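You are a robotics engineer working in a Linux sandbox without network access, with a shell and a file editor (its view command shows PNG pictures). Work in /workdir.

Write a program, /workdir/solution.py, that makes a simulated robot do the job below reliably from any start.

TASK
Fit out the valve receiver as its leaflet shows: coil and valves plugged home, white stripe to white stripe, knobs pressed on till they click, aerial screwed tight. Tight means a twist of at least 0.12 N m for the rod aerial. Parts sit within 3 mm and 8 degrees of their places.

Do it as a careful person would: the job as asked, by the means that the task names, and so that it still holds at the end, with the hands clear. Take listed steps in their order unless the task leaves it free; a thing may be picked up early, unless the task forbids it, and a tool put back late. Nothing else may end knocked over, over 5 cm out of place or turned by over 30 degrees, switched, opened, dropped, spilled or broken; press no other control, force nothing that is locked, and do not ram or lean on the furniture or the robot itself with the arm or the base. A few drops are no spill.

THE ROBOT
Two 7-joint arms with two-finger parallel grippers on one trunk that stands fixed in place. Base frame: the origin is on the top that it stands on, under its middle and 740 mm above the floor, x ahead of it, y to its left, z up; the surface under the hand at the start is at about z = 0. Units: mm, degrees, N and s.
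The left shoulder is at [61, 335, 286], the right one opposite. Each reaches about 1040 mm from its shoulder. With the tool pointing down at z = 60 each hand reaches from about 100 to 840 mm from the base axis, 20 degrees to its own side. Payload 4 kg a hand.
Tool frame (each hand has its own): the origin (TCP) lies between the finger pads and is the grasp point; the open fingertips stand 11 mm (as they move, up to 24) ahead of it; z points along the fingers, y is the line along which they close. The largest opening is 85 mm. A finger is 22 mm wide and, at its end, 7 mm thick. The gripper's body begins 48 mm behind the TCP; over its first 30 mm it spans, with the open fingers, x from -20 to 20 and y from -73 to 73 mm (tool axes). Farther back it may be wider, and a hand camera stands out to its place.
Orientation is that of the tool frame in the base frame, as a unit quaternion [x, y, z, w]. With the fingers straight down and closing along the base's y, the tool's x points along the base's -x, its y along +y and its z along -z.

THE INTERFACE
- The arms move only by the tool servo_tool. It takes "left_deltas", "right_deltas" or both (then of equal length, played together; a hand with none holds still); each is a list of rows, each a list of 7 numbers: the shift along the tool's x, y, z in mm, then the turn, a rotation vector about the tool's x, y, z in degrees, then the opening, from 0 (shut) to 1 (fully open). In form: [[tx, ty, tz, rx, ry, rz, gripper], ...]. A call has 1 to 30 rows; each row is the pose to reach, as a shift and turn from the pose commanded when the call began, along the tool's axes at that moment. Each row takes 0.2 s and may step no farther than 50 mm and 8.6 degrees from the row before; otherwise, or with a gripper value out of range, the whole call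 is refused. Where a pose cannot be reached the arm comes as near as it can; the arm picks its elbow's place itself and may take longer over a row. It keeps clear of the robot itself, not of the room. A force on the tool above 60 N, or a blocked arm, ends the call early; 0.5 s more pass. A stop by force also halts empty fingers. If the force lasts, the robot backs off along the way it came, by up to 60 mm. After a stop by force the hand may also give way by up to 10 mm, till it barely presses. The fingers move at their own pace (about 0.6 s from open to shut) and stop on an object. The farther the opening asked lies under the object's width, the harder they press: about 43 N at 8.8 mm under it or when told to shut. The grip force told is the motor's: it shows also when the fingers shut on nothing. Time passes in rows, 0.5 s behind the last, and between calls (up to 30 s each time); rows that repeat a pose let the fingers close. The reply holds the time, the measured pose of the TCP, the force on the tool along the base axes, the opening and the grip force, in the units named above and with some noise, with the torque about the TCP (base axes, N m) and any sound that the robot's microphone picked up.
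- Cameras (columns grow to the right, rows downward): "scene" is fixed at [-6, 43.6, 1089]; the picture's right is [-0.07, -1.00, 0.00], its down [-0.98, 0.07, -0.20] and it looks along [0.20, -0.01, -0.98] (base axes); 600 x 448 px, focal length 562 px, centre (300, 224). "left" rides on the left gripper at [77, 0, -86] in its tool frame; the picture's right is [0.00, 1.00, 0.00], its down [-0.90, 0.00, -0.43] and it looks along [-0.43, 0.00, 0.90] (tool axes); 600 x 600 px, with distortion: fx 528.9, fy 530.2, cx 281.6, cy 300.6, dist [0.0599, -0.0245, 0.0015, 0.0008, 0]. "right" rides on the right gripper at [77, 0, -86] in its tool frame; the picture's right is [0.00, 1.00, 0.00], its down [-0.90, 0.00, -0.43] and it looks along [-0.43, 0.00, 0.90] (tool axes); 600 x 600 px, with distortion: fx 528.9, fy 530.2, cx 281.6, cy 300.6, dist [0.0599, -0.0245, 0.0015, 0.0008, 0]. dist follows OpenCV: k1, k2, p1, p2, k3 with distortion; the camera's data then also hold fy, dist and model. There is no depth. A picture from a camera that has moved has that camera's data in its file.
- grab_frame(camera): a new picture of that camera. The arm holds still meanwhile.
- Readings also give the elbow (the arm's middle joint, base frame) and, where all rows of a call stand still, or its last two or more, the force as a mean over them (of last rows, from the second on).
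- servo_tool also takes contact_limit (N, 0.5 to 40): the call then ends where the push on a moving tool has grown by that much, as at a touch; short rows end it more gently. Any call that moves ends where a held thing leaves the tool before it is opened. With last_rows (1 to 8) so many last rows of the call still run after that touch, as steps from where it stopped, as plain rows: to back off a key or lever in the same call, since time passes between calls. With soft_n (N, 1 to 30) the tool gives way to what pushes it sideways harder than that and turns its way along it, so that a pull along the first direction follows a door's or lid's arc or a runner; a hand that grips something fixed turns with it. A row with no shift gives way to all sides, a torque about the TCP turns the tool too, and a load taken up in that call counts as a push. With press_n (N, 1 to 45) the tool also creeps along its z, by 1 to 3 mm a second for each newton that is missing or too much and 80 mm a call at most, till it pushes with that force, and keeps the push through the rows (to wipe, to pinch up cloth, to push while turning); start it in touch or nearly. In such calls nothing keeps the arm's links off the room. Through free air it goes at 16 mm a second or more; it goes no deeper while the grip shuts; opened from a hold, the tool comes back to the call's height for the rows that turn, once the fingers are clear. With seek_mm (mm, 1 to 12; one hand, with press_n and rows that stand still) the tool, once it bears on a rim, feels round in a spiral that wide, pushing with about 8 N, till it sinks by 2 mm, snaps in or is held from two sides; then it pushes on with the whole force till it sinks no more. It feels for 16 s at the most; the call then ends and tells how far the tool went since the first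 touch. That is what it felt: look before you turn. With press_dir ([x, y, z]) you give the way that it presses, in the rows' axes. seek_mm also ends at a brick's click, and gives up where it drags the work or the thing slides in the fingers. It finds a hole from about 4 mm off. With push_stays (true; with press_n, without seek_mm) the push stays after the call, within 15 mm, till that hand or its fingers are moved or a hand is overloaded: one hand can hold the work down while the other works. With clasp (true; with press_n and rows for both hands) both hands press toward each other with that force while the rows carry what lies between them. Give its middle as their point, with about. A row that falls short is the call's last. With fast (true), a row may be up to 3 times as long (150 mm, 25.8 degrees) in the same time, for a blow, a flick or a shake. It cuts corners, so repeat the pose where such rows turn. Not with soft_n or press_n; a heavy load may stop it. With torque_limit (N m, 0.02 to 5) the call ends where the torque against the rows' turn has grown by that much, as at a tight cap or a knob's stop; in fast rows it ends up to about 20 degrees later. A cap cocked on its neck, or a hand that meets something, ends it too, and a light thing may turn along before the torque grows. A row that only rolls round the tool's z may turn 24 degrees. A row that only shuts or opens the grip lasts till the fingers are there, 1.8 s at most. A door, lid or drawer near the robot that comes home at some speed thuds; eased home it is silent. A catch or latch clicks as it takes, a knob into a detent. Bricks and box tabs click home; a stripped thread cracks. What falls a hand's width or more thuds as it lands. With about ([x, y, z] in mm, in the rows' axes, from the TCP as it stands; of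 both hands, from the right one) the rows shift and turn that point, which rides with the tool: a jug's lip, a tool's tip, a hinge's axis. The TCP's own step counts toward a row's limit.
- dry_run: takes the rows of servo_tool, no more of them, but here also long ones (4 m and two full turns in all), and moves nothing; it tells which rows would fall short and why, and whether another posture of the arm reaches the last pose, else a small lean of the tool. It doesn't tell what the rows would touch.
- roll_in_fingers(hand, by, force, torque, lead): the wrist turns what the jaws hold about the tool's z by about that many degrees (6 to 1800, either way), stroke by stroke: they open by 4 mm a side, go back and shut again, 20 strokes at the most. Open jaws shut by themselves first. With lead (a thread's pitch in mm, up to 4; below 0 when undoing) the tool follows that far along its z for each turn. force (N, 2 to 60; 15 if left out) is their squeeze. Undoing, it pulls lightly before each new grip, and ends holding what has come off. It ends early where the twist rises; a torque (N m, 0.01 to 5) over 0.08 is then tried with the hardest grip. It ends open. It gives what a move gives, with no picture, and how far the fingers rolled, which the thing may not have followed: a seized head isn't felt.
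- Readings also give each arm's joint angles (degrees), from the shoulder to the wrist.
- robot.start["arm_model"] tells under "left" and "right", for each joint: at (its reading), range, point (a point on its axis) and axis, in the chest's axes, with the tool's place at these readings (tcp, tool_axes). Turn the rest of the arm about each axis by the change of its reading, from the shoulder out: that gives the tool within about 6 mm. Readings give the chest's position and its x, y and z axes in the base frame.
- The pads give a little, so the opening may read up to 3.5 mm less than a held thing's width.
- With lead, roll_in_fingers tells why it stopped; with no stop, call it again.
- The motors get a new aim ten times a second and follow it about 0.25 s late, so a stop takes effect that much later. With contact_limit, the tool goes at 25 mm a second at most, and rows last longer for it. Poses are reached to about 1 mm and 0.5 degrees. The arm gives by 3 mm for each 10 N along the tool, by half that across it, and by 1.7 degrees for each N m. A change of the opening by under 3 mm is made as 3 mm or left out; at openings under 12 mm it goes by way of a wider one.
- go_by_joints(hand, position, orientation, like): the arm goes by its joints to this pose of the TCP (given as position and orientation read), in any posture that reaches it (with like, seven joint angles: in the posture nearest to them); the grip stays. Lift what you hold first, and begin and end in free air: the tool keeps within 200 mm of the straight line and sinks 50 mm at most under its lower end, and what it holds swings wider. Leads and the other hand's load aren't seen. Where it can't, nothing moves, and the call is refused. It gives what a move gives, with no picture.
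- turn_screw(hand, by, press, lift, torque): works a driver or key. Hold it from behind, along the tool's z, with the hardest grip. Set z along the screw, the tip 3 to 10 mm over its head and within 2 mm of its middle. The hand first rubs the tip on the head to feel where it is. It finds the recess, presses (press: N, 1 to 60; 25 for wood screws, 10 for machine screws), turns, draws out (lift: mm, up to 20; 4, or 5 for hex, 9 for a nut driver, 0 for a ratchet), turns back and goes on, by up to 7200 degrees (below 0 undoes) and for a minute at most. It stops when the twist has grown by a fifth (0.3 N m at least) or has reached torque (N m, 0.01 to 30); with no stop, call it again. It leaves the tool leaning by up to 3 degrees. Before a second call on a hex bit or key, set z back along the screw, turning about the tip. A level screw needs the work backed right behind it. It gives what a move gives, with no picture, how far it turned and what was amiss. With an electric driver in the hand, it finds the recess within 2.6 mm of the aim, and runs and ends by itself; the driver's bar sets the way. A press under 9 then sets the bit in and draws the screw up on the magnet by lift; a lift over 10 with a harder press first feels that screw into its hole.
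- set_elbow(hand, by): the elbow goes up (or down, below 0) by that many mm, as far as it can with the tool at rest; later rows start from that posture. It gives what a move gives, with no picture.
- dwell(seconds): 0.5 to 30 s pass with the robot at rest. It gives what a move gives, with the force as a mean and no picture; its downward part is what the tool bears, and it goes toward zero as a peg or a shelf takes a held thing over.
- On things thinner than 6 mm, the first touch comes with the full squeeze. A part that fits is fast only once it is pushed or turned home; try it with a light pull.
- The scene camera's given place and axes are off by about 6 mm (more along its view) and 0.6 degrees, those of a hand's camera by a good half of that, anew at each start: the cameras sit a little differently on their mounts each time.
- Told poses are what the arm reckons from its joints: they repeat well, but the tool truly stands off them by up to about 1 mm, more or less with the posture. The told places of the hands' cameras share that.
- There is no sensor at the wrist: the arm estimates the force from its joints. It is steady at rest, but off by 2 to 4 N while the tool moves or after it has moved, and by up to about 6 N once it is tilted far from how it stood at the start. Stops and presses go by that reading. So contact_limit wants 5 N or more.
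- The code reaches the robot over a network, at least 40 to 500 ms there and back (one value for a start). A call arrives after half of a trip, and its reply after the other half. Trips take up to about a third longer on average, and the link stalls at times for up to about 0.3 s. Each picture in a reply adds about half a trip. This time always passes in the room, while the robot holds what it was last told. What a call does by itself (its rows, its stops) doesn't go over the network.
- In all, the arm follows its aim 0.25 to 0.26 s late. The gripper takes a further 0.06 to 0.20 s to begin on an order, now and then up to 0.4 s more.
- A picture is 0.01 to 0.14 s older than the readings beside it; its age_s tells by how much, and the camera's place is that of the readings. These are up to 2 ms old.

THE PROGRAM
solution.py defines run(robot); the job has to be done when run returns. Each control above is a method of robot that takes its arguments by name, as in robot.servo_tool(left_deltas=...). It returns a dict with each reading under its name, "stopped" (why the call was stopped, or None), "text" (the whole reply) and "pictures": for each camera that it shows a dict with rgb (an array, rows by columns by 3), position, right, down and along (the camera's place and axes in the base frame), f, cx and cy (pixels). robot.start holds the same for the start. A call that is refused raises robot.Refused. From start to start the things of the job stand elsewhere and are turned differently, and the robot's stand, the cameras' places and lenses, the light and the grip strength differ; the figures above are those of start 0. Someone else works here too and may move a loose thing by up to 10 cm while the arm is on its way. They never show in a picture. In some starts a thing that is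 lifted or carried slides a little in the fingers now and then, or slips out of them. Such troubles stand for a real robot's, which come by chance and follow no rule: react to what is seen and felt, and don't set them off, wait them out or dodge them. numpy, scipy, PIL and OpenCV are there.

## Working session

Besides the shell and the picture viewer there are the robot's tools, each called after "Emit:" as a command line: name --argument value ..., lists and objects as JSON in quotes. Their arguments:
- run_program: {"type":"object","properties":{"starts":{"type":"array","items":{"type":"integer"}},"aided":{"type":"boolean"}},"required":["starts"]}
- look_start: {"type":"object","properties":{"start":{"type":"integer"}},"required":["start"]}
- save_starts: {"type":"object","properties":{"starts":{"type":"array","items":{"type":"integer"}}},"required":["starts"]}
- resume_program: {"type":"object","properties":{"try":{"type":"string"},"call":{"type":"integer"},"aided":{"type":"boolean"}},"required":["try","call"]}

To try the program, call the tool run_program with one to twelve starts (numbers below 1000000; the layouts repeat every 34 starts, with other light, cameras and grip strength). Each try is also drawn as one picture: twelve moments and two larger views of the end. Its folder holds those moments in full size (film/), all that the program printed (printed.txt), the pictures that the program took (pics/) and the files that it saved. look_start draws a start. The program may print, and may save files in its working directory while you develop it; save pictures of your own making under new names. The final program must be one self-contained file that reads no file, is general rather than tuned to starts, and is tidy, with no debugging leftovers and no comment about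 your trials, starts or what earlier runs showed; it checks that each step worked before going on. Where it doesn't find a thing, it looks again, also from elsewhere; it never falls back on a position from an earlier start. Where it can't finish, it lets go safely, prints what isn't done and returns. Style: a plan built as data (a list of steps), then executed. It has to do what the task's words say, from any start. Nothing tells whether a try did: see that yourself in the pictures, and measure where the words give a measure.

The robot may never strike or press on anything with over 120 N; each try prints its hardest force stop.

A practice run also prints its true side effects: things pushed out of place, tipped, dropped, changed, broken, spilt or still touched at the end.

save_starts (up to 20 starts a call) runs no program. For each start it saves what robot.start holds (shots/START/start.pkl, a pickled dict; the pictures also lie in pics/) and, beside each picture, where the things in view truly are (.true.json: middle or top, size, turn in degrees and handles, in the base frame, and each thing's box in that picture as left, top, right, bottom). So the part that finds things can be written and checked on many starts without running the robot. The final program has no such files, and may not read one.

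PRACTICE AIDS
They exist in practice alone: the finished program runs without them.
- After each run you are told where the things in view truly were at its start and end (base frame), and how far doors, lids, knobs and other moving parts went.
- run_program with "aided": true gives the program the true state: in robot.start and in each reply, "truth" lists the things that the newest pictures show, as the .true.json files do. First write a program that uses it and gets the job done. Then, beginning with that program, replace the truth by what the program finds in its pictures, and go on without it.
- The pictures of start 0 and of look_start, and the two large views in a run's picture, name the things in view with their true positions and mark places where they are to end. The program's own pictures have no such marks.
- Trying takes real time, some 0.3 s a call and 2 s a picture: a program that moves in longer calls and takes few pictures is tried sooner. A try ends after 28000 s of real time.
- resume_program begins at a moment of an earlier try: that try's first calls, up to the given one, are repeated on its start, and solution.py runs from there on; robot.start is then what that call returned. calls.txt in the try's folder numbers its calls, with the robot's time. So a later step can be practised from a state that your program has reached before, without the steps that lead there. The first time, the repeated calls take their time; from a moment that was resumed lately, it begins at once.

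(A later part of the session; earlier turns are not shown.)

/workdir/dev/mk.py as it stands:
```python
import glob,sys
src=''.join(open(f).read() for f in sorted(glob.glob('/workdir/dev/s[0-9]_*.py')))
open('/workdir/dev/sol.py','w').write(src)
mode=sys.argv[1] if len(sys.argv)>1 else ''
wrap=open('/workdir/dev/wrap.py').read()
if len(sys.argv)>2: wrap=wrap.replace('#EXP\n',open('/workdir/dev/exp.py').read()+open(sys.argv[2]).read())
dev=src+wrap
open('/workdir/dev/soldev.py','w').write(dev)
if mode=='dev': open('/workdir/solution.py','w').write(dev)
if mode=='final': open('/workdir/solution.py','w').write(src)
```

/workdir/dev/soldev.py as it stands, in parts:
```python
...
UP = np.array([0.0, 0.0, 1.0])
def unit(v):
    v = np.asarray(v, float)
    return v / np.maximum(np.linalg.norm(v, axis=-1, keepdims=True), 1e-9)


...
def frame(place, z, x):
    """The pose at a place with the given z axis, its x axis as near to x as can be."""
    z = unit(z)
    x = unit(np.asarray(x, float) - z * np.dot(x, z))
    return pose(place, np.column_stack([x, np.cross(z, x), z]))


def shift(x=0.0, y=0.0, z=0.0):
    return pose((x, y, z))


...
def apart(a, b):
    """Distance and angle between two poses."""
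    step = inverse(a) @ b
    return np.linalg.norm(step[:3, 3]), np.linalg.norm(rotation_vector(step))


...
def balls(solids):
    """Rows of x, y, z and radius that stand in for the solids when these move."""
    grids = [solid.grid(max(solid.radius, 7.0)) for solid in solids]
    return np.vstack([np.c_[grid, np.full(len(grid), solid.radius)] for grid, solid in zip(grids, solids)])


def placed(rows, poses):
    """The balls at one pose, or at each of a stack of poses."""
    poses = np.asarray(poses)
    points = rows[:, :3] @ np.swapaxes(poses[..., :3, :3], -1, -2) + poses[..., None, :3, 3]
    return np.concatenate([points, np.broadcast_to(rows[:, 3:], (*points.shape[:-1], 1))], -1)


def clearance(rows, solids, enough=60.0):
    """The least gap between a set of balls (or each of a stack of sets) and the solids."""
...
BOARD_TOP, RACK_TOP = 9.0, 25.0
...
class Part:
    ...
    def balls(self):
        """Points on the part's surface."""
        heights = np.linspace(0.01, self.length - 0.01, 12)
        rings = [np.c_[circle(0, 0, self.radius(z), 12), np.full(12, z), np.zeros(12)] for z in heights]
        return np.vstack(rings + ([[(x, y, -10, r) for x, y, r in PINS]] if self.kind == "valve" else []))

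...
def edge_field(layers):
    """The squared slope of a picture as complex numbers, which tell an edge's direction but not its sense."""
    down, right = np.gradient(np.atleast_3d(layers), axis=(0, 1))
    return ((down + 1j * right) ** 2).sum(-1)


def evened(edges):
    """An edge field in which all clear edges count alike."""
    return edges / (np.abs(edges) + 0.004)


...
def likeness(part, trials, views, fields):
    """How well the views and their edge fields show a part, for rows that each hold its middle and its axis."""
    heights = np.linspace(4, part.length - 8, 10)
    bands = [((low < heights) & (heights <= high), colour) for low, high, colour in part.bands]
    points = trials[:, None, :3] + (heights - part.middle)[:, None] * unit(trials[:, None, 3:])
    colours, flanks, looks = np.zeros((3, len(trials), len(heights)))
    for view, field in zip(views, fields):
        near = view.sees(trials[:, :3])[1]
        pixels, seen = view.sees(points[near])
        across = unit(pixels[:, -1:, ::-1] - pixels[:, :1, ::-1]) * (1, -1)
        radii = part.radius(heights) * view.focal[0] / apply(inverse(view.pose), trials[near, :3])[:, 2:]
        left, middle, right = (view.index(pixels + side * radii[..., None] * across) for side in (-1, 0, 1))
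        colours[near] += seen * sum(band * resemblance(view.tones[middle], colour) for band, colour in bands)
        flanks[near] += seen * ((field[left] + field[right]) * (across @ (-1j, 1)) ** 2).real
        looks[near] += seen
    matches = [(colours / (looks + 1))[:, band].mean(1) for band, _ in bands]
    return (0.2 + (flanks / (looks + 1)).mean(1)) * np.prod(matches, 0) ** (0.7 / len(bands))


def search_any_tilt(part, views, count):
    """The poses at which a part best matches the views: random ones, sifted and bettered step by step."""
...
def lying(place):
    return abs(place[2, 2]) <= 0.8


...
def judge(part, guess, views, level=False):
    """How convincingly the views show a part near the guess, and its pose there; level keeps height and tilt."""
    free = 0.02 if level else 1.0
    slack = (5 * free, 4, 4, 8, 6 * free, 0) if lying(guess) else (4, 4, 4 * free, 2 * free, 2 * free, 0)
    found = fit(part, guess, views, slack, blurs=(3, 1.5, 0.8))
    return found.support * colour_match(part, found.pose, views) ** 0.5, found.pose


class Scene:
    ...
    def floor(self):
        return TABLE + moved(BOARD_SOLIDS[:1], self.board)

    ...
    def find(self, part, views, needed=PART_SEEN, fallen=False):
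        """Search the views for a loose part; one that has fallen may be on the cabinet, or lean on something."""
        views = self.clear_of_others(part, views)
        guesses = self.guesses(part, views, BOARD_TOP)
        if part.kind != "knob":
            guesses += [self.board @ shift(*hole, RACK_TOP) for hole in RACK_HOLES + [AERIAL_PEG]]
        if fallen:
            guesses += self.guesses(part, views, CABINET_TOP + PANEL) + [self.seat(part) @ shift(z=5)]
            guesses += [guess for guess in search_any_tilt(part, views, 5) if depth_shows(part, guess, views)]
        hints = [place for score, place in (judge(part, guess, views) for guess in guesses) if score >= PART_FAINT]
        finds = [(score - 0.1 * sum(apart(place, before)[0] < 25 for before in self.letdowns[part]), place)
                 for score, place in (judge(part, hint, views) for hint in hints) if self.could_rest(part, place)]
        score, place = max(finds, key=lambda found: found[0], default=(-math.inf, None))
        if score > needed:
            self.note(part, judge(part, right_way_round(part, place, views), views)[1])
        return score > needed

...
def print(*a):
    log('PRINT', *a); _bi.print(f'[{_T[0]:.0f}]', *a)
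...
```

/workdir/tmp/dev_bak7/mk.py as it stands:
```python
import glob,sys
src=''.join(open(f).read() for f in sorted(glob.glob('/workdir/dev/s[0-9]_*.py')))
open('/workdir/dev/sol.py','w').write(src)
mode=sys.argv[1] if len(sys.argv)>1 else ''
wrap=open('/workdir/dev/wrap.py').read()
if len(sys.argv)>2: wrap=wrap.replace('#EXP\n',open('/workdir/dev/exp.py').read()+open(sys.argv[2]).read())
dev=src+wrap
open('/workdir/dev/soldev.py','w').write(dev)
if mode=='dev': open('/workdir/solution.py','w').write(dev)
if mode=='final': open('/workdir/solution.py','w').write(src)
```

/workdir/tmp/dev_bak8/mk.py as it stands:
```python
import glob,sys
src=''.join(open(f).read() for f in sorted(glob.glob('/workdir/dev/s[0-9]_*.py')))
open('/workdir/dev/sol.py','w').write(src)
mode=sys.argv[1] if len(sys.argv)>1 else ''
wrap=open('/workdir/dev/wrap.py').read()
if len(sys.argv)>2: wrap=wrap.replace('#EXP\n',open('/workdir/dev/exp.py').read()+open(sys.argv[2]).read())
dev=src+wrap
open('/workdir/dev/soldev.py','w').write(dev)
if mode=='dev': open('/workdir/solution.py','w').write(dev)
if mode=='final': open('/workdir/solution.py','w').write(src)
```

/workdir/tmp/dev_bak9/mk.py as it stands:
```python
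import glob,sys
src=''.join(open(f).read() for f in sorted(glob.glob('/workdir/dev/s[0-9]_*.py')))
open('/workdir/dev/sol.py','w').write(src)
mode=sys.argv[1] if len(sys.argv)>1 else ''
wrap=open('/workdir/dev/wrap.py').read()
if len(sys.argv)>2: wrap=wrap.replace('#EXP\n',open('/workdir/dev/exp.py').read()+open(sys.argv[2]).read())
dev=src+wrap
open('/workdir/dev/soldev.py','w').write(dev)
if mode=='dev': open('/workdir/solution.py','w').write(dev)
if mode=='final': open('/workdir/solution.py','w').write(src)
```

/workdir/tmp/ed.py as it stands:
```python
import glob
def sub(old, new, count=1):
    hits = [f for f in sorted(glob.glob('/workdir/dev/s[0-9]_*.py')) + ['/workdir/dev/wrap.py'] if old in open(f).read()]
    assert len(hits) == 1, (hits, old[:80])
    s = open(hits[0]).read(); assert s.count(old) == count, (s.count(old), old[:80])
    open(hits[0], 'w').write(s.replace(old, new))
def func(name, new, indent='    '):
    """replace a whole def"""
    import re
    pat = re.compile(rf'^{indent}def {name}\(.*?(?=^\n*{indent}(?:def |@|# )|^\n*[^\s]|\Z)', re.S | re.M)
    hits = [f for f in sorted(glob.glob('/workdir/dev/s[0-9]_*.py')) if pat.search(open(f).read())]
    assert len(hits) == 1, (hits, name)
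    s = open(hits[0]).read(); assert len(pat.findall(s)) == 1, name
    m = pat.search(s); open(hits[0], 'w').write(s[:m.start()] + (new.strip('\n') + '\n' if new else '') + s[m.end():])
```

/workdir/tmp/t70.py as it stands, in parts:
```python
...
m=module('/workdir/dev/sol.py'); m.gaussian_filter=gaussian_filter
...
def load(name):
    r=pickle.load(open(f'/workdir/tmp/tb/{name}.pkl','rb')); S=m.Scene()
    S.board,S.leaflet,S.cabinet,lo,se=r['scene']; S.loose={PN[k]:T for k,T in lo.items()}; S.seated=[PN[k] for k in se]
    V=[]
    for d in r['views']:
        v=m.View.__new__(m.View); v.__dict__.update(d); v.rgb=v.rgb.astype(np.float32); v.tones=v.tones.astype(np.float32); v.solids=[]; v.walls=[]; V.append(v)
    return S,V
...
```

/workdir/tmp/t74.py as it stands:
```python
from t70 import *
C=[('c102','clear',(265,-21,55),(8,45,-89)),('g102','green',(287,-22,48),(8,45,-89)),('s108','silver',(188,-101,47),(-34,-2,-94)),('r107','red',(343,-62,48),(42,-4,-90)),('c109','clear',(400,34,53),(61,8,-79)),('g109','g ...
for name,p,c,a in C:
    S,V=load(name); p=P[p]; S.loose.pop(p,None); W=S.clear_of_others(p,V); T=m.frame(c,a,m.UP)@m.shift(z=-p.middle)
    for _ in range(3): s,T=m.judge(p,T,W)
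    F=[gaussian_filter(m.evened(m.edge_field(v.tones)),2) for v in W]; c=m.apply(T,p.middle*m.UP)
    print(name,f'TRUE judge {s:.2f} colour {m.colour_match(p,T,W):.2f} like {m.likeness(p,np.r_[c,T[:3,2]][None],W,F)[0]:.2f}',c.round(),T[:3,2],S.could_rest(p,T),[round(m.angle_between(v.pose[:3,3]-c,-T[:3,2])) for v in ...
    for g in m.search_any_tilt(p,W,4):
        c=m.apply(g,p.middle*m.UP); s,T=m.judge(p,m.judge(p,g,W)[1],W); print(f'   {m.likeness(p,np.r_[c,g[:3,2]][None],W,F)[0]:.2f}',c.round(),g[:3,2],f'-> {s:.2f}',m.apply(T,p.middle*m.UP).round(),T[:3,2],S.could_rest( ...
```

```bash
cd /workdir/tmp && cp -r ../dev dev_bak10 2>/dev/null; cat > e90.py <<'EOF'
from ed import *
func('search_any_tilt', '''
def search_leaning(part, views, count):
    """The tilted poses on the board at which a part best matches the views: random ones, bettered step by step."""
    fields = [gaussian_filter(evened(edge_field(view.tones)), 2) for view in views]
    radii, heights = np.unique(np.c_[np.hypot(*part.balls[:, :2].T), part.balls[:, 2] - part.middle].round(), axis=0).T

    def tried(trials):
        axes = unit(trials[:, 3:])
        lowest = (heights * axes[:, 2:] - radii * np.hypot(axes[:, :1], axes[:, 1:2])).min(1)
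        trials = np.c_[trials[:, :2], BOARD_TOP - lowest, axes]
        return trials, likeness(part, trials, views, fields) * (np.abs(axes[:, 2]) > 0.25)

    random, size, found = np.random.default_rng(), (200000, 3), []
    trials, scores = tried(np.c_[random.uniform((0, -600, 0), (700, 500, 0), size), random.normal(size=size)])
    for kept, step in np.geomspace((6000, 1), (1000, 0.15), 50):
        order = np.argsort(-scores)[:int(kept)]
        trials, scores = trials[order], scores[order]
        others, other_scores = tried(trials + step * random.normal(size=trials.shape) * np.repeat((10, 0.4), 3))
        trials, scores = np.where((other_scores > scores)[:, None], others, trials), np.maximum(scores, other_scores)
    while len(found) < count and scores.max() > 0:
        middle, axis = trials[scores.argmax()].reshape(2, 3)
        found.append(frame(middle, axis, UP) @ shift(z=-part.middle))
        scores[(np.linalg.norm(trials[:, :3] - middle, axis=1) < 40) & (trials[:, 3:] @ axis > 0)] = 0
    return found
''', indent='')
sub('search_any_tilt(part, views, 5)', 'search_leaning(part, views, 6)')
EOF
python e90.py && cd .. && python dev/mk.py && cd tmp && sed -i 's/search_any_tilt(p,W,4)/search_leaning(p,W,6)/' t74.py && sed -i "s/^C=\[/C=[('038_start109_l','clear',None,None),('034_start84_l','rod',None,None),/; s/T=m.frame(c,a,m.UP)@m.shift(z=-p.middle)/T=m.frame(c or (0,0,0),a or (1,0,0),m.UP)@m.shift(z=-p.middle)/" t74.py && time python t74.py
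```

```text
038_start109_l TRUE judge 0.00 colour 0.00 like 0.00 [0. 0. 0.] [1. 0. 0.] False []
   0.48 [378. 172.  52.] [ 0.57 -0.13 -0.81] -> 0.35 [375. 172.  54.] [ 0.59 -0.14 -0.79] True
   0.37 [ 331. -119.   45.] [-0.82 -0.07 -0.57] -> 0.09 [ 332. -107.   41.] [-0.78  0.15 -0.61] False
   0.35 [ 325. -119.   43.] [ 0.86  0.13 -0.5 ] -> 0.06 [ 321. -107.   38.] [ 0.81  0.24 -0.53] False
   0.33 [360. 129.  41.] [ 0.15 -0.89 -0.43] -> 0.11 [358. 126.  28.] [ 0.15 -0.93 -0.34] False
   0.33 [ 290. -122.   36.] [-0.94 -0.21  0.27] -> 0.07 [ 288. -112.   45.] [-0.97 -0.14  0.18] False
   0.33 [278. 222.  47.] [-0.78 -0.13 -0.61] -> 0.13 [274. 219.  35.] [-0.8  -0.19 -0.56] False
034_start84_l TRUE judge 0.00 colour 0.00 like 0.00 [ 6. -0.  2.] [ 1.   -0.01  0.05] False []
   0.74 [458. 125.  56.] [ 0.53  0.44 -0.73] -> 0.51 [458. 125.  52.] [ 0.56  0.54 -0.63] True
   0.43 [ 144. -598.   69.] [-0.03 -0.28 -0.96] -> 0.28 [ 145. -598.   70.] [-0.01 -0.23 -0.97] True
   0.42 [ 136. -602.   42.] [0.9  0.25 0.36] -> 0.27 [ 135. -605.   45.] [0.92 0.19 0.34] True
   0.40 [  99. -612.   33.] [-0.92 -0.16 -0.36] -> 0.26 [  98. -614.   31.] [-0.92 -0.13 -0.36] True
   0.36 [ 165. -591.   70.] [-0.28  0.34  0.9 ] -> 0.25 [ 164. -593.   73.] [-0.27  0.32  0.91] True
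   0.34 [ 190. -586.   70.] [ 0.07 -0.16 -0.99] -> 0.24 [ 190. -592.   71.] [ 0.07 -0.13 -0.99] True
c102 TRUE judge 0.34 colour 0.50 like 0.25 [265. -21.  56.] [ 0.08  0.49 -0.87] True [41, 22, 43]
   0.37 [276. -29.  57.] [ 0.05  0.36 -0.93] -> 0.20 [272. -29.  52.] [-0.05  0.31 -0.95] True
   0.32 [322. 161.  36.] [-0.95 -0.13  0.27] -> 0.11 [322. 161.  39.] [-0.95 -0.18  0.27] True
   0.32 [171. -19.  46.] [ 0.87 -0.08  0.48] -> 0.04 [172. -22.  45.] [0.84 0.18 0.51] False
   0.30 [289. 162.  36.] [ 0.96 -0.1   0.27] -> 0.13 [293. 165.  25.] [ 0.99 -0.11  0.04] True
   0.30 [ 545. -267.   44.] [0.86 0.25 0.44] -> 0.08 [ 546. -266.   53.] [0.93 0.16 0.32] True
   0.29 [359. -57.  36.] [-0.94  0.15 -0.29] -> 0.03 [356. -61.  37.] [-0.93 -0.01 -0.36] False
g102 TRUE judge 0.31 colour 0.31 like 0.23 [287. -21.  51.] [ 0.05  0.48 -0.88] True [11, 38]
   0.38 [292. -11.  49.] [-0.03  0.33 -0.94] -> 0.21 [293. -18.  52.] [-0.13  0.36 -0.93] True
   0.30 [291.  -9.  56.] [ 0.05 -0.14  0.99] -> 0.13 [293.  -5.  52.] [ 0.03 -0.1   0.99] True
   0.15 [ 144. -327.   55.] [0.38 0.06 0.92] -> 0.17 [ 142. -328.   55.] [0.33 0.04 0.94] True
   0.14 [ 141. -330.   47.] [-0.33  0.64 -0.69] -> 0.06 [ 140. -326.   49.] [-0.31  0.7  -0.65] True
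   0.13 [ 481. -181.   34.] [-0.12 -0.94  0.32] -> 0.09 [ 489. -181.   34.] [-0.04 -0.96  0.28] True
   0.13 [ 478. -164.   42.] [-0.19  0.79  0.58] -> 0.11 [ 484. -169.   50.] [-0.12  0.81  0.58] True
s108 TRUE judge 0.26 colour 0.18 like 0.29 [190. -99.  49.] [-0.28  0.05 -0.96] True [10, 12, 20]
   0.33 [190. -98.  53.] [-0.33 -0.04 -0.94] -> 0.26 [190. -99.  49.] [-0.28  0.04 -0.96] True
   0.30 [195. -95.  64.] [0.39 0.07 0.92] -> 0.15 [196. -95.  63.] [0.35 0.09 0.93] True
   0.28 [ 483. -327.   47.] [ 0.35  0.48 -0.8 ] -> 0.13 [ 486. -323.   42.] [ 0.31  0.49 -0.81] True
   0.27 [362. 501.  57.] [ 0.54 -0.39  0.74] -> 0.11 [362. 505.  53.] [ 0.66 -0.39  0.64] True
   0.26 [369. -73.  40.] [ 0.03  0.8  -0.59] -> 0.06 [363. -73.  45.] [-0.04  0.89 -0.45] False
   0.26 [368. -48.  43.] [ 0.09 -0.73 -0.68] -> 0.05 [363. -49.  45.] [ 0.06 -0.76 -0.65] False
r107 TRUE judge 0.46 colour 0.46 like 0.35 [341. -61.  49.] [ 0.5  -0.04 -0.87] True [35, 31]
   0.48 [345. -62.  47.] [ 0.42  0.02 -0.91] -> 0.46 [341. -61.  49.] [ 0.5  -0.04 -0.87] True
   0.27 [345. -57.  60.] [0.25 0.31 0.92] -> 0.17 [343. -57.  61.] [0.27 0.34 0.9 ] True
   0.15 [361. 288.  36.] [-0.49  0.73 -0.48] -> 0.12 [363. 285.  30.] [-0.47  0.75 -0.46] True
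   0.13 [ 268. -329.   55.] [ 0.56 -0.25  0.79] -> 0.08 [ 265. -327.   52.] [ 0.55 -0.25  0.8 ] True
   0.13 [357. 302.  60.] [-0.28  0.27  0.92] -> 0.14 [357. 302.  60.] [-0.34  0.28  0.9 ] True
   0.11 [477.  37.  33.] [ 0.33  0.86 -0.39] -> 0.10 [484.  36.  37.] [ 0.52  0.81 -0.27] True
c109 TRUE judge 0.45 colour 0.66 like 0.18 [399.  32.  52.] [ 0.66  0.11 -0.75] True [35]
   0.31 [ 398. -279.   36.] [-0.93 -0.23  0.27] -> 0.18 [ 395. -279.   32.] [-0.95 -0.21  0.24] True
   0.29 [509. -87.  61.] [-0.41  0.48  0.78] -> 0.10 [505. -81.  61.] [-0.48  0.58  0.66] True
   0.27 [517.  -4.  38.] [-0.21  0.93  0.32] -> 0.01 [516.  -4.  37.] [-0.21  0.93  0.32] True
   0.27 [515. 100.  36.] [-0.02  0.95 -0.3 ] -> 0.01 [517. 102.  35.] [ 0.04  0.95 -0.31] True
   0.26 [518. -55.  39.] [-0.22  0.92  0.33] -> 0.04 [517. -58.  37.] [-0.17  0.91  0.38] True
   0.26 [513. -56.  51.] [ 0.23 -0.61 -0.76] -> 0.01 [512. -51.  49.] [ 0.23 -0.58 -0.79] True
g109 TRUE judge 0.27 colour 0.25 like 0.28 [ 348. -143.   45.] [ 0.05 -0.53 -0.85] True [39, 9]
   0.35 [ 349. -153.   45.] [ 0.07 -0.52 -0.85] -> 0.28 [ 348. -143.   45.] [ 0.06 -0.53 -0.85] True
   0.33 [ 349. -146.   61.] [ 0.03 -0.34  0.94] -> 0.17 [ 349. -146.   62.] [ 0.02 -0.38  0.92] True
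   0.14 [300. 222.  40.] [0.9  0.03 0.43] -> 0.16 [298. 221.  31.] [0.94 0.04 0.34] False
   0.13 [ 347. -153.   33.] [0.03 0.97 0.26] -> 0.11 [ 349. -150.   35.] [-0.06  0.94  0.33] True
   0.11 [441. 270.  44.] [ 0.58 -0.03 -0.81] -> 0.07 [444. 269.  42.] [ 0.58 -0.07 -0.81] True
   0.11 [ 445. -248.   42.] [ 0.65  0.26 -0.71] -> 0.07 [ 444. -247.   43.] [ 0.51  0.35 -0.78] True
real	0m42.463s
user	0m48.725s
sys	0m1.182s
```

```bash
cd /workdir/tmp && cat > e91.py <<'EOF'
from ed import *
sub('''    free = 0.02 if level else 1.0
    slack = (5 * free, 4, 4, 8, 6 * free, 0) if lying(guess) else (4, 4, 4 * free, 2 * free, 2 * free, 0)
''','''    free, plumb = 0.02 if level else 1.0, abs(guess[2, 2]) > 0.98
    slack = (4, 4, 4 * free, 2 * free, 2 * free, 0) if plumb else (5 * free, 4, 4, 8, 6 * free, 0)
''')
sub('''        flanks[near] += seen * ((field[left] + field[right]) * (across @ (-1j, 1)) ** 2).real
''','''        flanks[near] += seen * np.min([(field[side] * (across @ (-1j, 1)) ** 2).real for side in (left, right)], 0)
''')
EOF
python e91.py && cd .. && python dev/mk.py && cd tmp && time python t74.py | awk '/TRUE/{n=0} n++<4'
```

```text
038_start109_l TRUE judge 0.00 colour 0.00 like 0.00 [0. 0. 0.] [1. 0. 0.] False []
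   0.25 [379. 172.  52.] [ 0.56 -0.13 -0.81] -> 0.35 [375. 172.  54.] [ 0.59 -0.14 -0.79] True
   0.18 [269. 221.  51.] [-0.61 -0.16 -0.78] -> 0.13 [270. 220.  44.] [-0.66 -0.21 -0.72] False
   0.17 [378. 172.  53.] [ 0.6  -0.5   0.63] -> 0.14 [374. 179.  32.] [ 0.61 -0.52  0.6 ] True
034_start84_l TRUE judge 0.00 colour 0.00 like 0.00 [ 6. -0.  2.] [ 1.   -0.01  0.05] False []
   0.32 [457. 122.  54.] [ 0.53  0.47 -0.71] -> 0.51 [458. 125.  52.] [ 0.56  0.54 -0.63] True
   0.22 [ 165. -592.   70.] [ 0.07 -0.2  -0.98] -> 0.25 [ 168. -595.   70.] [ 0.09 -0.27 -0.96] True
   0.22 [ 170. -592.   64.] [0.59 0.28 0.76] -> 0.26 [ 169. -593.   66.] [0.59 0.24 0.77] True
c102 TRUE judge 0.34 colour 0.50 like 0.15 [265. -21.  56.] [ 0.08  0.49 -0.87] True [41, 22, 43]
   0.17 [269. -13.  54.] [ 0.09  0.45 -0.89] -> 0.34 [265. -21.  55.] [ 0.08  0.49 -0.87] True
   0.15 [ 367. -230.   70.] [-0.24  0.11  0.96] -> 0.14 [ 368. -233.   69.] [-0.35  0.2   0.92] True
   0.13 [ 557. -263.   40.] [0.89 0.29 0.35] -> 0.09 [ 551. -262.   45.] [0.93 0.26 0.27] True
g102 TRUE judge 0.30 colour 0.30 like 0.14 [287. -21.  51.] [ 0.05  0.48 -0.87] True [12, 38]
   0.17 [289. -18.  49.] [ 0.09  0.53 -0.85] -> 0.31 [287. -21.  51.] [ 0.05  0.48 -0.88] True
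   0.16 [291.  -9.  46.] [0.22 0.69 0.69] -> 0.11 [288. -14.  45.] [0.24 0.49 0.84] True
   0.12 [294.  -0.  43.] [-0.19 -0.77  0.6 ] -> 0.35 [289. -12.  38.] [-0.05 -0.55  0.83] True
s108 TRUE judge 0.26 colour 0.18 like 0.17 [190. -99.  49.] [-0.28  0.05 -0.96] True [10, 12, 20]
   0.16 [191. -99.  54.] [-0.29 -0.12 -0.95] -> 0.26 [190. -99.  49.] [-0.28  0.05 -0.96] True
   0.13 [ 487. -300.   39.] [0.16 0.92 0.36] -> 0.10 [ 487. -303.   38.] [-0.    0.86  0.51] True
   0.12 [ 458. -394.   34.] [-0.63 -0.67 -0.39] -> 0.10 [ 461. -391.   30.] [-0.62 -0.76 -0.18] True
r107 TRUE judge 0.46 colour 0.46 like 0.20 [341. -61.  49.] [ 0.5  -0.04 -0.87] True [35, 31]
   0.26 [345. -63.  47.] [ 0.41  0.05 -0.91] -> 0.46 [341. -61.  49.] [ 0.5  -0.04 -0.87] True
   0.16 [344. -65.  58.] [ 0.3  -0.43  0.85] -> 0.17 [342. -66.  61.] [ 0.31 -0.48  0.82] True
   0.09 [359. 305.  49.] [-0.29  0.16 -0.94] -> 0.12 [359. 304.  49.] [-0.18  0.22 -0.96] True
c109 TRUE judge 0.45 colour 0.66 like 0.11 [399.  32.  52.] [ 0.66  0.11 -0.75] True [35]
   0.16 [ 402. -272.   40.] [-0.94 -0.07  0.34] -> 0.17 [ 400. -273.   35.] [-0.9  -0.05  0.44] True
   0.16 [402.  33.  52.] [ 0.53  0.08 -0.84] -> 0.38 [402.  33.  54.] [ 0.49  0.06 -0.87] True
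   0.15 [404.  35.  68.] [0.4  0.15 0.91] -> 0.17 [404.  34.  71.] [0.57 0.24 0.78] True
g109 TRUE judge 0.28 colour 0.25 like 0.16 [ 348. -143.   45.] [ 0.06 -0.53 -0.85] True [39, 9]
   0.20 [ 349. -153.   44.] [ 0.04 -0.57 -0.82] -> 0.27 [ 348. -143.   45.] [ 0.06 -0.53 -0.85] True
   0.19 [ 348. -148.   61.] [ 0.   -0.35  0.94] -> 0.25 [ 349. -144.   59.] [ 0.03 -0.6   0.8 ] True
   0.08 [297. 221.  40.] [0.9  0.06 0.44] -> 0.15 [298. 221.  28.] [0.94 0.04 0.34] False
real	0m41.112s
user	0m47.519s
sys	0m1.157s
```

```bash
cd /workdir/tmp && cat > t75.py <<'EOF'
from t70 import *
import glob,os
for f in sorted(glob.glob('tb/*_o.pkl')):
    S,V=load(os.path.basename(f)[:-4]); old=dict(S.loose); S.loose={}; out=[]
    note=S.note
    def spy(part,place): out.append(f"{part.name.split()[0]} {m.clearance(m.placed(part.balls,place),S.floor()):.0f}/{m.apart(place@m.shift(z=part.middle),old[part]@m.shift(z=part.middle))[0] if part in old else -1:.0f}"); note(part,place)
    S.note=spy
    miss=[p.name for p in m.SEARCH_ORDER if not S.find(p,V[:4])]
    print(f[3:-6],len(V),out,miss,flush=True)
EOF
time python t75.py
```

```text
038_start102 4 ['red -2/0', 'orange 0/0', 'green 2/0', 'rod 16/0', 'gold 1/0', 'cream -0/0', 'silver -3/0', 'clear 0/0'] []
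038_start103 4 ['red -2/0', 'orange -0/0', 'green -1/0', 'rod 16/0', 'gold -2/0', 'cream 1/0', 'silver -13/0', 'clear 0/0'] []
038_start104 4 ['red -1/0', 'orange 1/0', 'green -0/0', 'rod 17/0', 'gold -1/0', 'cream -0/0', 'silver -5/0', 'clear 2/0'] []
038_start105 4 ['red -2/0', 'orange -1/0', 'green -1/0', 'rod 15/0', 'gold -1/0', 'cream -4/0', 'silver -1/0', 'clear 0/0'] []
038_start106 4 ['red 5/0', 'orange -1/0', 'green -2/0', 'rod 18/0', 'gold 1/0', 'cream 3/0', 'silver 2/0', 'clear 2/0'] []
038_start107 4 ['red -2/0', 'orange -1/0', 'green -0/0', 'rod 16/1', 'gold -0/0', 'cream -1/0', 'silver 1/0', 'clear -0/0'] []
038_start108 4 ['red 1/0', 'orange -2/0', 'green -1/0', 'rod 10/0', 'gold -9/0', 'cream 2/0', 'silver 1/0', 'clear 3/0'] []
038_start109 4 ['red -4/0', 'orange -1/0', 'green 0/0', 'rod 15/0', 'gold 2/0', 'cream 1/0', 'silver -2/0', 'clear 2/0'] []
038_start110 4 ['red 1/0', 'orange -4/0', 'green -3/0', 'rod 13/0', 'gold -3/0', 'cream 0/0', 'silver 0/0', 'clear 1/0'] []
038_start111 4 ['red 1/0', 'orange -2/0', 'green -2/0', 'rod 16/0', 'gold 1/0', 'cream 0/0', 'silver -3/0', 'clear 4/0'] []
038_start112 4 ['red 1/0', 'orange -3/0', 'green -2/0', 'rod 15/0', 'gold -2/0', 'cream 1/0', 'silver 0/0', 'clear 2/0'] []
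038_start113 4 ['red -4/0', 'orange 0/0', 'green -1/0', 'rod 16/0', 'gold 1/0', 'cream 1/0', 'silver -2/0', 'clear 5/0'] []
real	3m14.337s
user	3m11.812s
sys	0m1.399s
```

```bash
cd /workdir && cat dev/s6_hand.py
```

```text
# ---------------------------------------------------------------------------------------------
# Moving a hand
# ---------------------------------------------------------------------------------------------

CRUISE = 220.0  # above everything that stands on the table
SWIVELS = (0, 25, -25, 50, -50, 75, -75)
BERTH = 20.0  # what the robot's own guard keeps between the arms
GIVE = 0.3  # mm by which the arm gives for each newton


def aimed(eye, along, up):
    """The tool's pose at which its camera stands at the eye and looks along a direction."""
    return frame(eye, along, np.cross(along, up)) @ inverse(CAMERA)


class Hand:
    """One arm with its gripper, its camera and what it holds."""

    def __init__(self, robot, side, scene):
        self.robot, self.side, self.scene = robot, side, scene
        self.arm = Arm(robot.start["arm_model"][side], np.array(robot.start["chest position"]))
        self.sign = 1 if side == "left" else -1
        self.other, self.opening, self.snapped = None, FULL_OPENING, False
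        self.mount, self.cast = np.eye(4), np.zeros(3, np.float32)  # how its camera is off in place and in colour
        self.part, self.hold = None, None  # what it holds, and that thing's pose in the tool's frame
        self.read(robot.start)
        self.aim = self.pose  # the pose last commanded

    def read(self, reply):
        self.pose = pose(reply[f"{self.side}_position"],
                         Rotation.from_quat(reply[f"{self.side}_orientation"]).as_matrix())
        self.joints, self.force = np.array(reply[f"{self.side}_joint angles"]), np.array(reply[f"{self.side}_force"])
        self.width, self.roll = reply[f"{self.side}_grip_width"], self.arm.roll_sense * self.joints[6]

    def command(self, name, **arguments):
        """Give the robot an order, and notice what is heard and what has left the fingers."""
        try:
            reply = getattr(self.robot, name)(**arguments)
        except self.robot.Refused as refusal:
            raise Refusal(f"the {self.side} arm refused a move: {refusal}") from refusal
        self.read(reply)
        self.other.read(reply)
        self.aim = self.pose
        self.snapped |= any(sound in reply["text"].partition("heard:")[2] for sound in ("snap", "click"))
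        if "leant on" in reply["text"]:
            print(f"The {self.side} arm has touched something.")
        for hand in (self, self.other):
            if hand.part and hand.width < 0.5 * hand.part.width(hand.part.crown, hand.part.crown + 30):
                part, hand.part = hand.part, None
                raise Trouble(f"the {part.name} slipped out of the {hand.side} hand")
        return reply

    def look(self):
        """A new view, blind where the fingers and the other arm are."""
        picture, other = self.robot.grab_frame(camera=self.side)["pictures"][self.side], self.other
        solids = (moved(finger_solids(self.width), self.pose) + other.arm.links(other.joints)
                  + moved(finger_solids(other.width) + PALM, other.pose))
        return View(self.side, picture, self.mount, self.cast).behind(solids)

    def past_load(self, view):
        """The view with the held part hiding what lies behind it."""
        return view.behind(moved(self.part.solids, self.pose @ self.hold) if self.part else [])

    def carried(self, view):
        """The view as it stands to the tool."""
        return view.at(inverse(self.pose) @ view.pose)

    # Its shape among the other things

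    def solids(self):
        """What the other hand has to keep clear of."""
        load = moved(self.part.solids, self.hold) if self.part else []
        return (self.arm.base() + self.arm.links(self.joints, BERTH)
                + moved(finger_solids(self.width) + PALM + load, self.pose))

    def body(self):
        """The balls that move with the tool, in its frame."""
        rows = hand_balls(round(self.width))
        return np.vstack([rows, placed(self.part.balls, self.hold)]) if self.part else rows

    def beyond_own_arm(self):
        return self.scene.solids() + MAST + self.other.solids()

    def surroundings(self):
        return self.beyond_own_arm() + self.arm.base()

    def links_gap(self, joints, solids):
        """The room around the links; the elbow needs more where the wrist nears its stop, for it then strays."""
        elbow = np.r_[self.arm.forward(joints)[1][3], 70 + 40 * (abs(joints[6]) > 158)]
        return clearance(np.vstack([balls(self.arm.links(joints)), elbow]), solids, 10)

    def glides(self, joints, goals, solids, spare):
        """Whether the arm can go on from these joint angles through the goals in straight lines."""
        for goal in goals:
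            joints = self.arm.follow(goal, joints)
            if not self.arm.allows(joints, spare) or self.links_gap(joints, solids) < 2 * spare:
                return False
        return True

    def posture(self, goals, solids):
        """Joint angles for the first of the goals from which the arm can go on through the others, or None."""
        for swivel in SWIVELS:
            joints = self.arm.posture(goals[0], swivel)
            if joints is not None and self.glides(joints, goals, solids, 2.5):
                return joints
        return None

    def can_pass(self, goals):
        """Whether the arm can go through the goals while the other one waits somewhere."""
        other, fixed = self.other, self.scene.solids() + MAST + self.other.arm.base()
        return self.posture(goals, fixed) is not None and any(
            self.posture(goals, fixed + other.solids_at(rest, BERTH)) is not None for rest in other.rests())

    def raised(self, place, height=CRUISE):
        """The pose straight above, at which the hand and its load are no lower than the height."""
        rows = placed(self.body(), place)
        return shift(z=max(0.0, height - (rows[:, 2] - rows[:, 3]).min())) @ place

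    def rests(self):
        """Poses in which the hand can wait beside the board, the usual one first."""
        board, side = (shift(340), 330) if self.scene.board is None else (self.scene.board, 420)
        places = apply(board, [(x, side * self.sign, z) for x, z in ((-10, 330), (170, 330), (170, 450), (-130, 450))])
        return [pointing_down(place, self.arm.outward(place)) for place in places]

    def solids_at(self, place, berth=BERTH / 2):
        """The hand and the arm's links as they would be at a pose."""
        joints = self.arm.posture(place)
        links = [] if joints is None else self.arm.links(joints, berth)
        return links + moved(finger_solids(FULL_OPENING) + PALM, place)

    # Long ways, by the joints

    def free_between(self, start, end):
        """Whether the arm can go evenly by its joints from one posture to another."""
        steps = np.linspace(start, end, 3 + int(np.abs(end - start)[:6].max() / 2 + abs(end[6] - start[6]) / 10))
        tools = [self.arm.forward(joints)[0] for joints in steps]
        gaps, solids = clearance(placed(self.body(), tools), self.surroundings(), 20), self.beyond_own_arm()
        least = min(5, self.links_gap(start, solids) - 2)
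        return (gaps.min() > min(gaps[0], gaps[-1], 20) - 2
                and all(self.links_gap(joints, solids) > least for joints in steps[3::4]))

    def route(self, stops, onward):
        """Postures for the stops if the way through them is free, else None."""
        postures, solids = [self.joints], self.beyond_own_arm()
        for stop in stops:
            joints = self.posture([stop, *onward] if stop is stops[-1] else [stop], solids)
            if joints is None or not self.free_between(postures[-1], joints):
                return None
            postures.append(joints)
        return postures[1:]

    def guard_allows(self, goal):
        """Ask the robot whether some posture of the arm reaches the pose."""
        row = [*map(float, six_of(inverse(self.aim) @ goal)), self.opening / FULL_OPENING]
        return "no clear posture" not in self.robot.dry_run(**{f"{self.side}_deltas": [row]})["text"]

    def swing(self, goal, joints):
        """Go by the joints to a pose, a wide turn in two halves."""
        change = np.abs(joints - self.joints).max()
        if change > 170:
            halfway = (joints + self.joints) / 2
            self.swing(self.arm.forward(halfway)[0], halfway)
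        if change > 1.5:
            self.command("go_by_joints", hand=self.side, position=goal[:3, 3].tolist(), like=joints.tolist(),
                         orientation=Rotation.from_matrix(goal[:3, :3]).as_quat().tolist())
            self.keep_aim(goal)

    def ways(self, goal):
        """Lists of stops on the way to a pose, the shortest first."""
        yield []
        tops = [(self.raised(self.pose, height), self.raised(goal, height)) for height in (CRUISE, CRUISE + 60)]
        for here, there in tops:
            yield from ([there], [here], [here, there])
        places = [(400, 100 * self.sign, 360), (330, -50 * self.sign, 420)]
        for via in [pointing_down(place, self.arm.outward(place)) for place in places] + self.rests():
            for here, there in tops:
                yield from ([via], [here, via], [via, there], [here, via, there])

    def travel(self, goal, onward=()):
        """Go through free air to a pose from which the onward ones can be reached, over the top if need be."""
        for way in self.ways(goal) if self.posture([goal, *onward], self.beyond_own_arm()) is not None else ():
            postures = self.route(way + [goal], onward)
            if postures is not None:
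                with contextlib.suppress(Refusal):
                    for stop, joints in zip(way + [goal], postures):
                        self.swing(stop, joints)
                    return self.settle(goal)
                if not self.guard_allows(goal):
                    break
        raise Trouble(f"the {self.side} arm finds no free way")

    def park(self, goals=()):
        """Wait at the side, leaving room for the other hand to go to its goals."""
        rests = self.rests()
        if goals:
            needed = balls([solid for goal in goals for solid in self.other.solids_at(goal)])
            rests.sort(key=lambda rest: -clearance(needed, self.solids_at(rest), 40.0))
        if apart(self.pose, rests[0])[0] > 20:
            self.travel(rests[0])

    # Short ways, in straight lines

    def keep_aim(self, aim):
        if max(apart(self.pose, aim)) < 1.4:
            self.aim = aim

    def rows(self, rows, **options):
        """Play rows of shifts and turns; returns whether they were stopped."""
        rows = [[*map(float, row), self.opening / FULL_OPENING] for row in rows]
        return bool(self.command("servo_tool", **{f"{self.side}_deltas": rows}, **options)["stopped"])

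    def slide(self, goal, step=35.0, **options):
        """Go straight towards a pose, by so many mm in each row; returns whether the hand was stopped."""
        start, way = self.aim, inverse(self.aim) @ goal
        distance, angle = apart(start, goal)
        count = min(29, max(1, math.ceil(distance / step), math.ceil(angle / 6)))
        shares = np.r_[np.arange(1, count + 1) / count, 1]
        stopped = self.rows(shares[:, None] * six_of(way), **options)
        gone = (inverse(start) @ self.pose)[:3, 3] @ way[:3, 3] / max(distance, 1) ** 2
        self.keep_aim(between(start, goal, gone) if stopped else goal)
        return stopped

    def settle(self, goal, step=35.0):
        """Go straight to a pose and make sure of being there."""
        for _ in range(3):
            if max(apart(self.aim, goal)) < 0.05 or self.slide(goal, step):
                break
        if max(apart(self.pose, goal)) > 2.5:
            raise Trouble(f"the {self.side} hand did not get where it should")

    def touch_down(self, goal, step=5.0, force=6.0):
        """Go straight towards a pose till the same touch is felt twice; returns how far short of it the hand is."""
        for tries in range(5):
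            before = self.pose
            if not self.slide(goal, step, contact_limit=force) or (tries and apart(before, self.pose)[0] < 2):
                break
        return apart(self.pose, goal)[0]

    def strain(self, goal, step):
        """Aim at a pose that the hand may be kept from reaching; returns whether it was stopped."""
        stopped = self.slide(goal, step)
        if not stopped:
            self.aim = goal
        return stopped

    def push(self, direction, force, reach):
        """Push ever harder till something snaps, the force is met or the reach is used up.

        The arm bends aside under the load, so the aim yields to what is felt across the push.
        """
        start = self.pose
        for _ in range(14):
            missing, across = force + self.force @ direction, self.force - (self.force @ direction) * direction
            left = reach - (self.pose - start)[:3, 3] @ direction
            if self.snapped or missing < 2.5 or left < 0:
                return
            step = min(4.0, GIVE * missing, left + 1) * direction + GIVE / 2 * across * (np.linalg.norm(across) > 3.5)
            if self.strain(pose(step) @ self.aim, 1.5):
                return

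    def ease_off(self, direction):
        lead = (self.aim - self.pose)[:3, 3] @ direction
        if lead > 1:
            self.strain(pose((1 - lead) * direction) @ self.aim, 4.0)

    def press_along(self, move, force):
        """From a touch below the fingertips, press on with a force and move sideways."""
        self.strain(shift(z=-GIVE * force) @ self.aim, 1.0)
        self.slide(pose(move) @ self.aim, 2.0)

    def feel_for_hole(self, direction):
        self.rows(np.zeros((6, 6)), press_n=14, seek_mm=4, press_dir=(direction @ self.pose[:3, :3]).tolist())

    def feel_for_thread(self):
        """From a touch, rub the held part to and fro till it is kept from following; returns whether it is."""
        middle = shift(z=-0.5) @ self.pose
        for azimuth, reach in itertools.product((0, 180, 90, 270), (2.2, 0)):
            before = self.pose
            self.strain(pose(reach * heading(azimuth)) @ middle, 1.0)
            if np.linalg.norm((self.pose - before)[:2, 3]) < 0.5:
                self.strain(self.pose, 2.0)
                return True
        return False

    def withdraw(self, back=60.0):
        """Back out along the fingers if there is little room, and rise above the things on the table."""
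        if back and clearance(placed(self.body(), self.pose), self.surroundings()) < 25:
            self.slide(self.aim @ shift(z=-back))
        if apart(self.aim, self.raised(self.aim))[0] > 1:
            self.slide(self.raised(self.aim))

    # The fingers

    def set_jaws(self, opening):
        opening, aim = min(opening, FULL_OPENING), self.aim
        if opening != self.opening:
            self.opening = opening
            self.rows(np.zeros((1, 6)))
            self.aim = aim

    def grip(self, part, place, width):
        """Shut the fingers on a part that should be so wide between them."""
        self.set_jaws(0)
        if not max(3, width - 6) < self.width < width + 4:
            self.set_jaws(width + 14)
            raise Trouble(f"the {self.side} hand did not get hold of the {part.name}")
        self.part, self.hold = part, inverse(self.pose) @ place
        height, centred = self.held_at(), (1, 0, 1)
        self.hold = frame(apply(self.hold, height * UP) * centred, self.hold[:3, 2] * centred,
                          self.hold[:3, 0]) @ shift(z=-height)

    def held_at(self):
        """The height on the held part that is nearest to the pads."""
        return apply(inverse(self.hold), (0, 0, fingertip(self.width) - 11))[2]

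    def holds_from_above(self):
        return self.hold[2, 2] < -0.8

    def release(self, spare=12.0):
        self.part = None
        self.set_jaws(self.width + spare)
```

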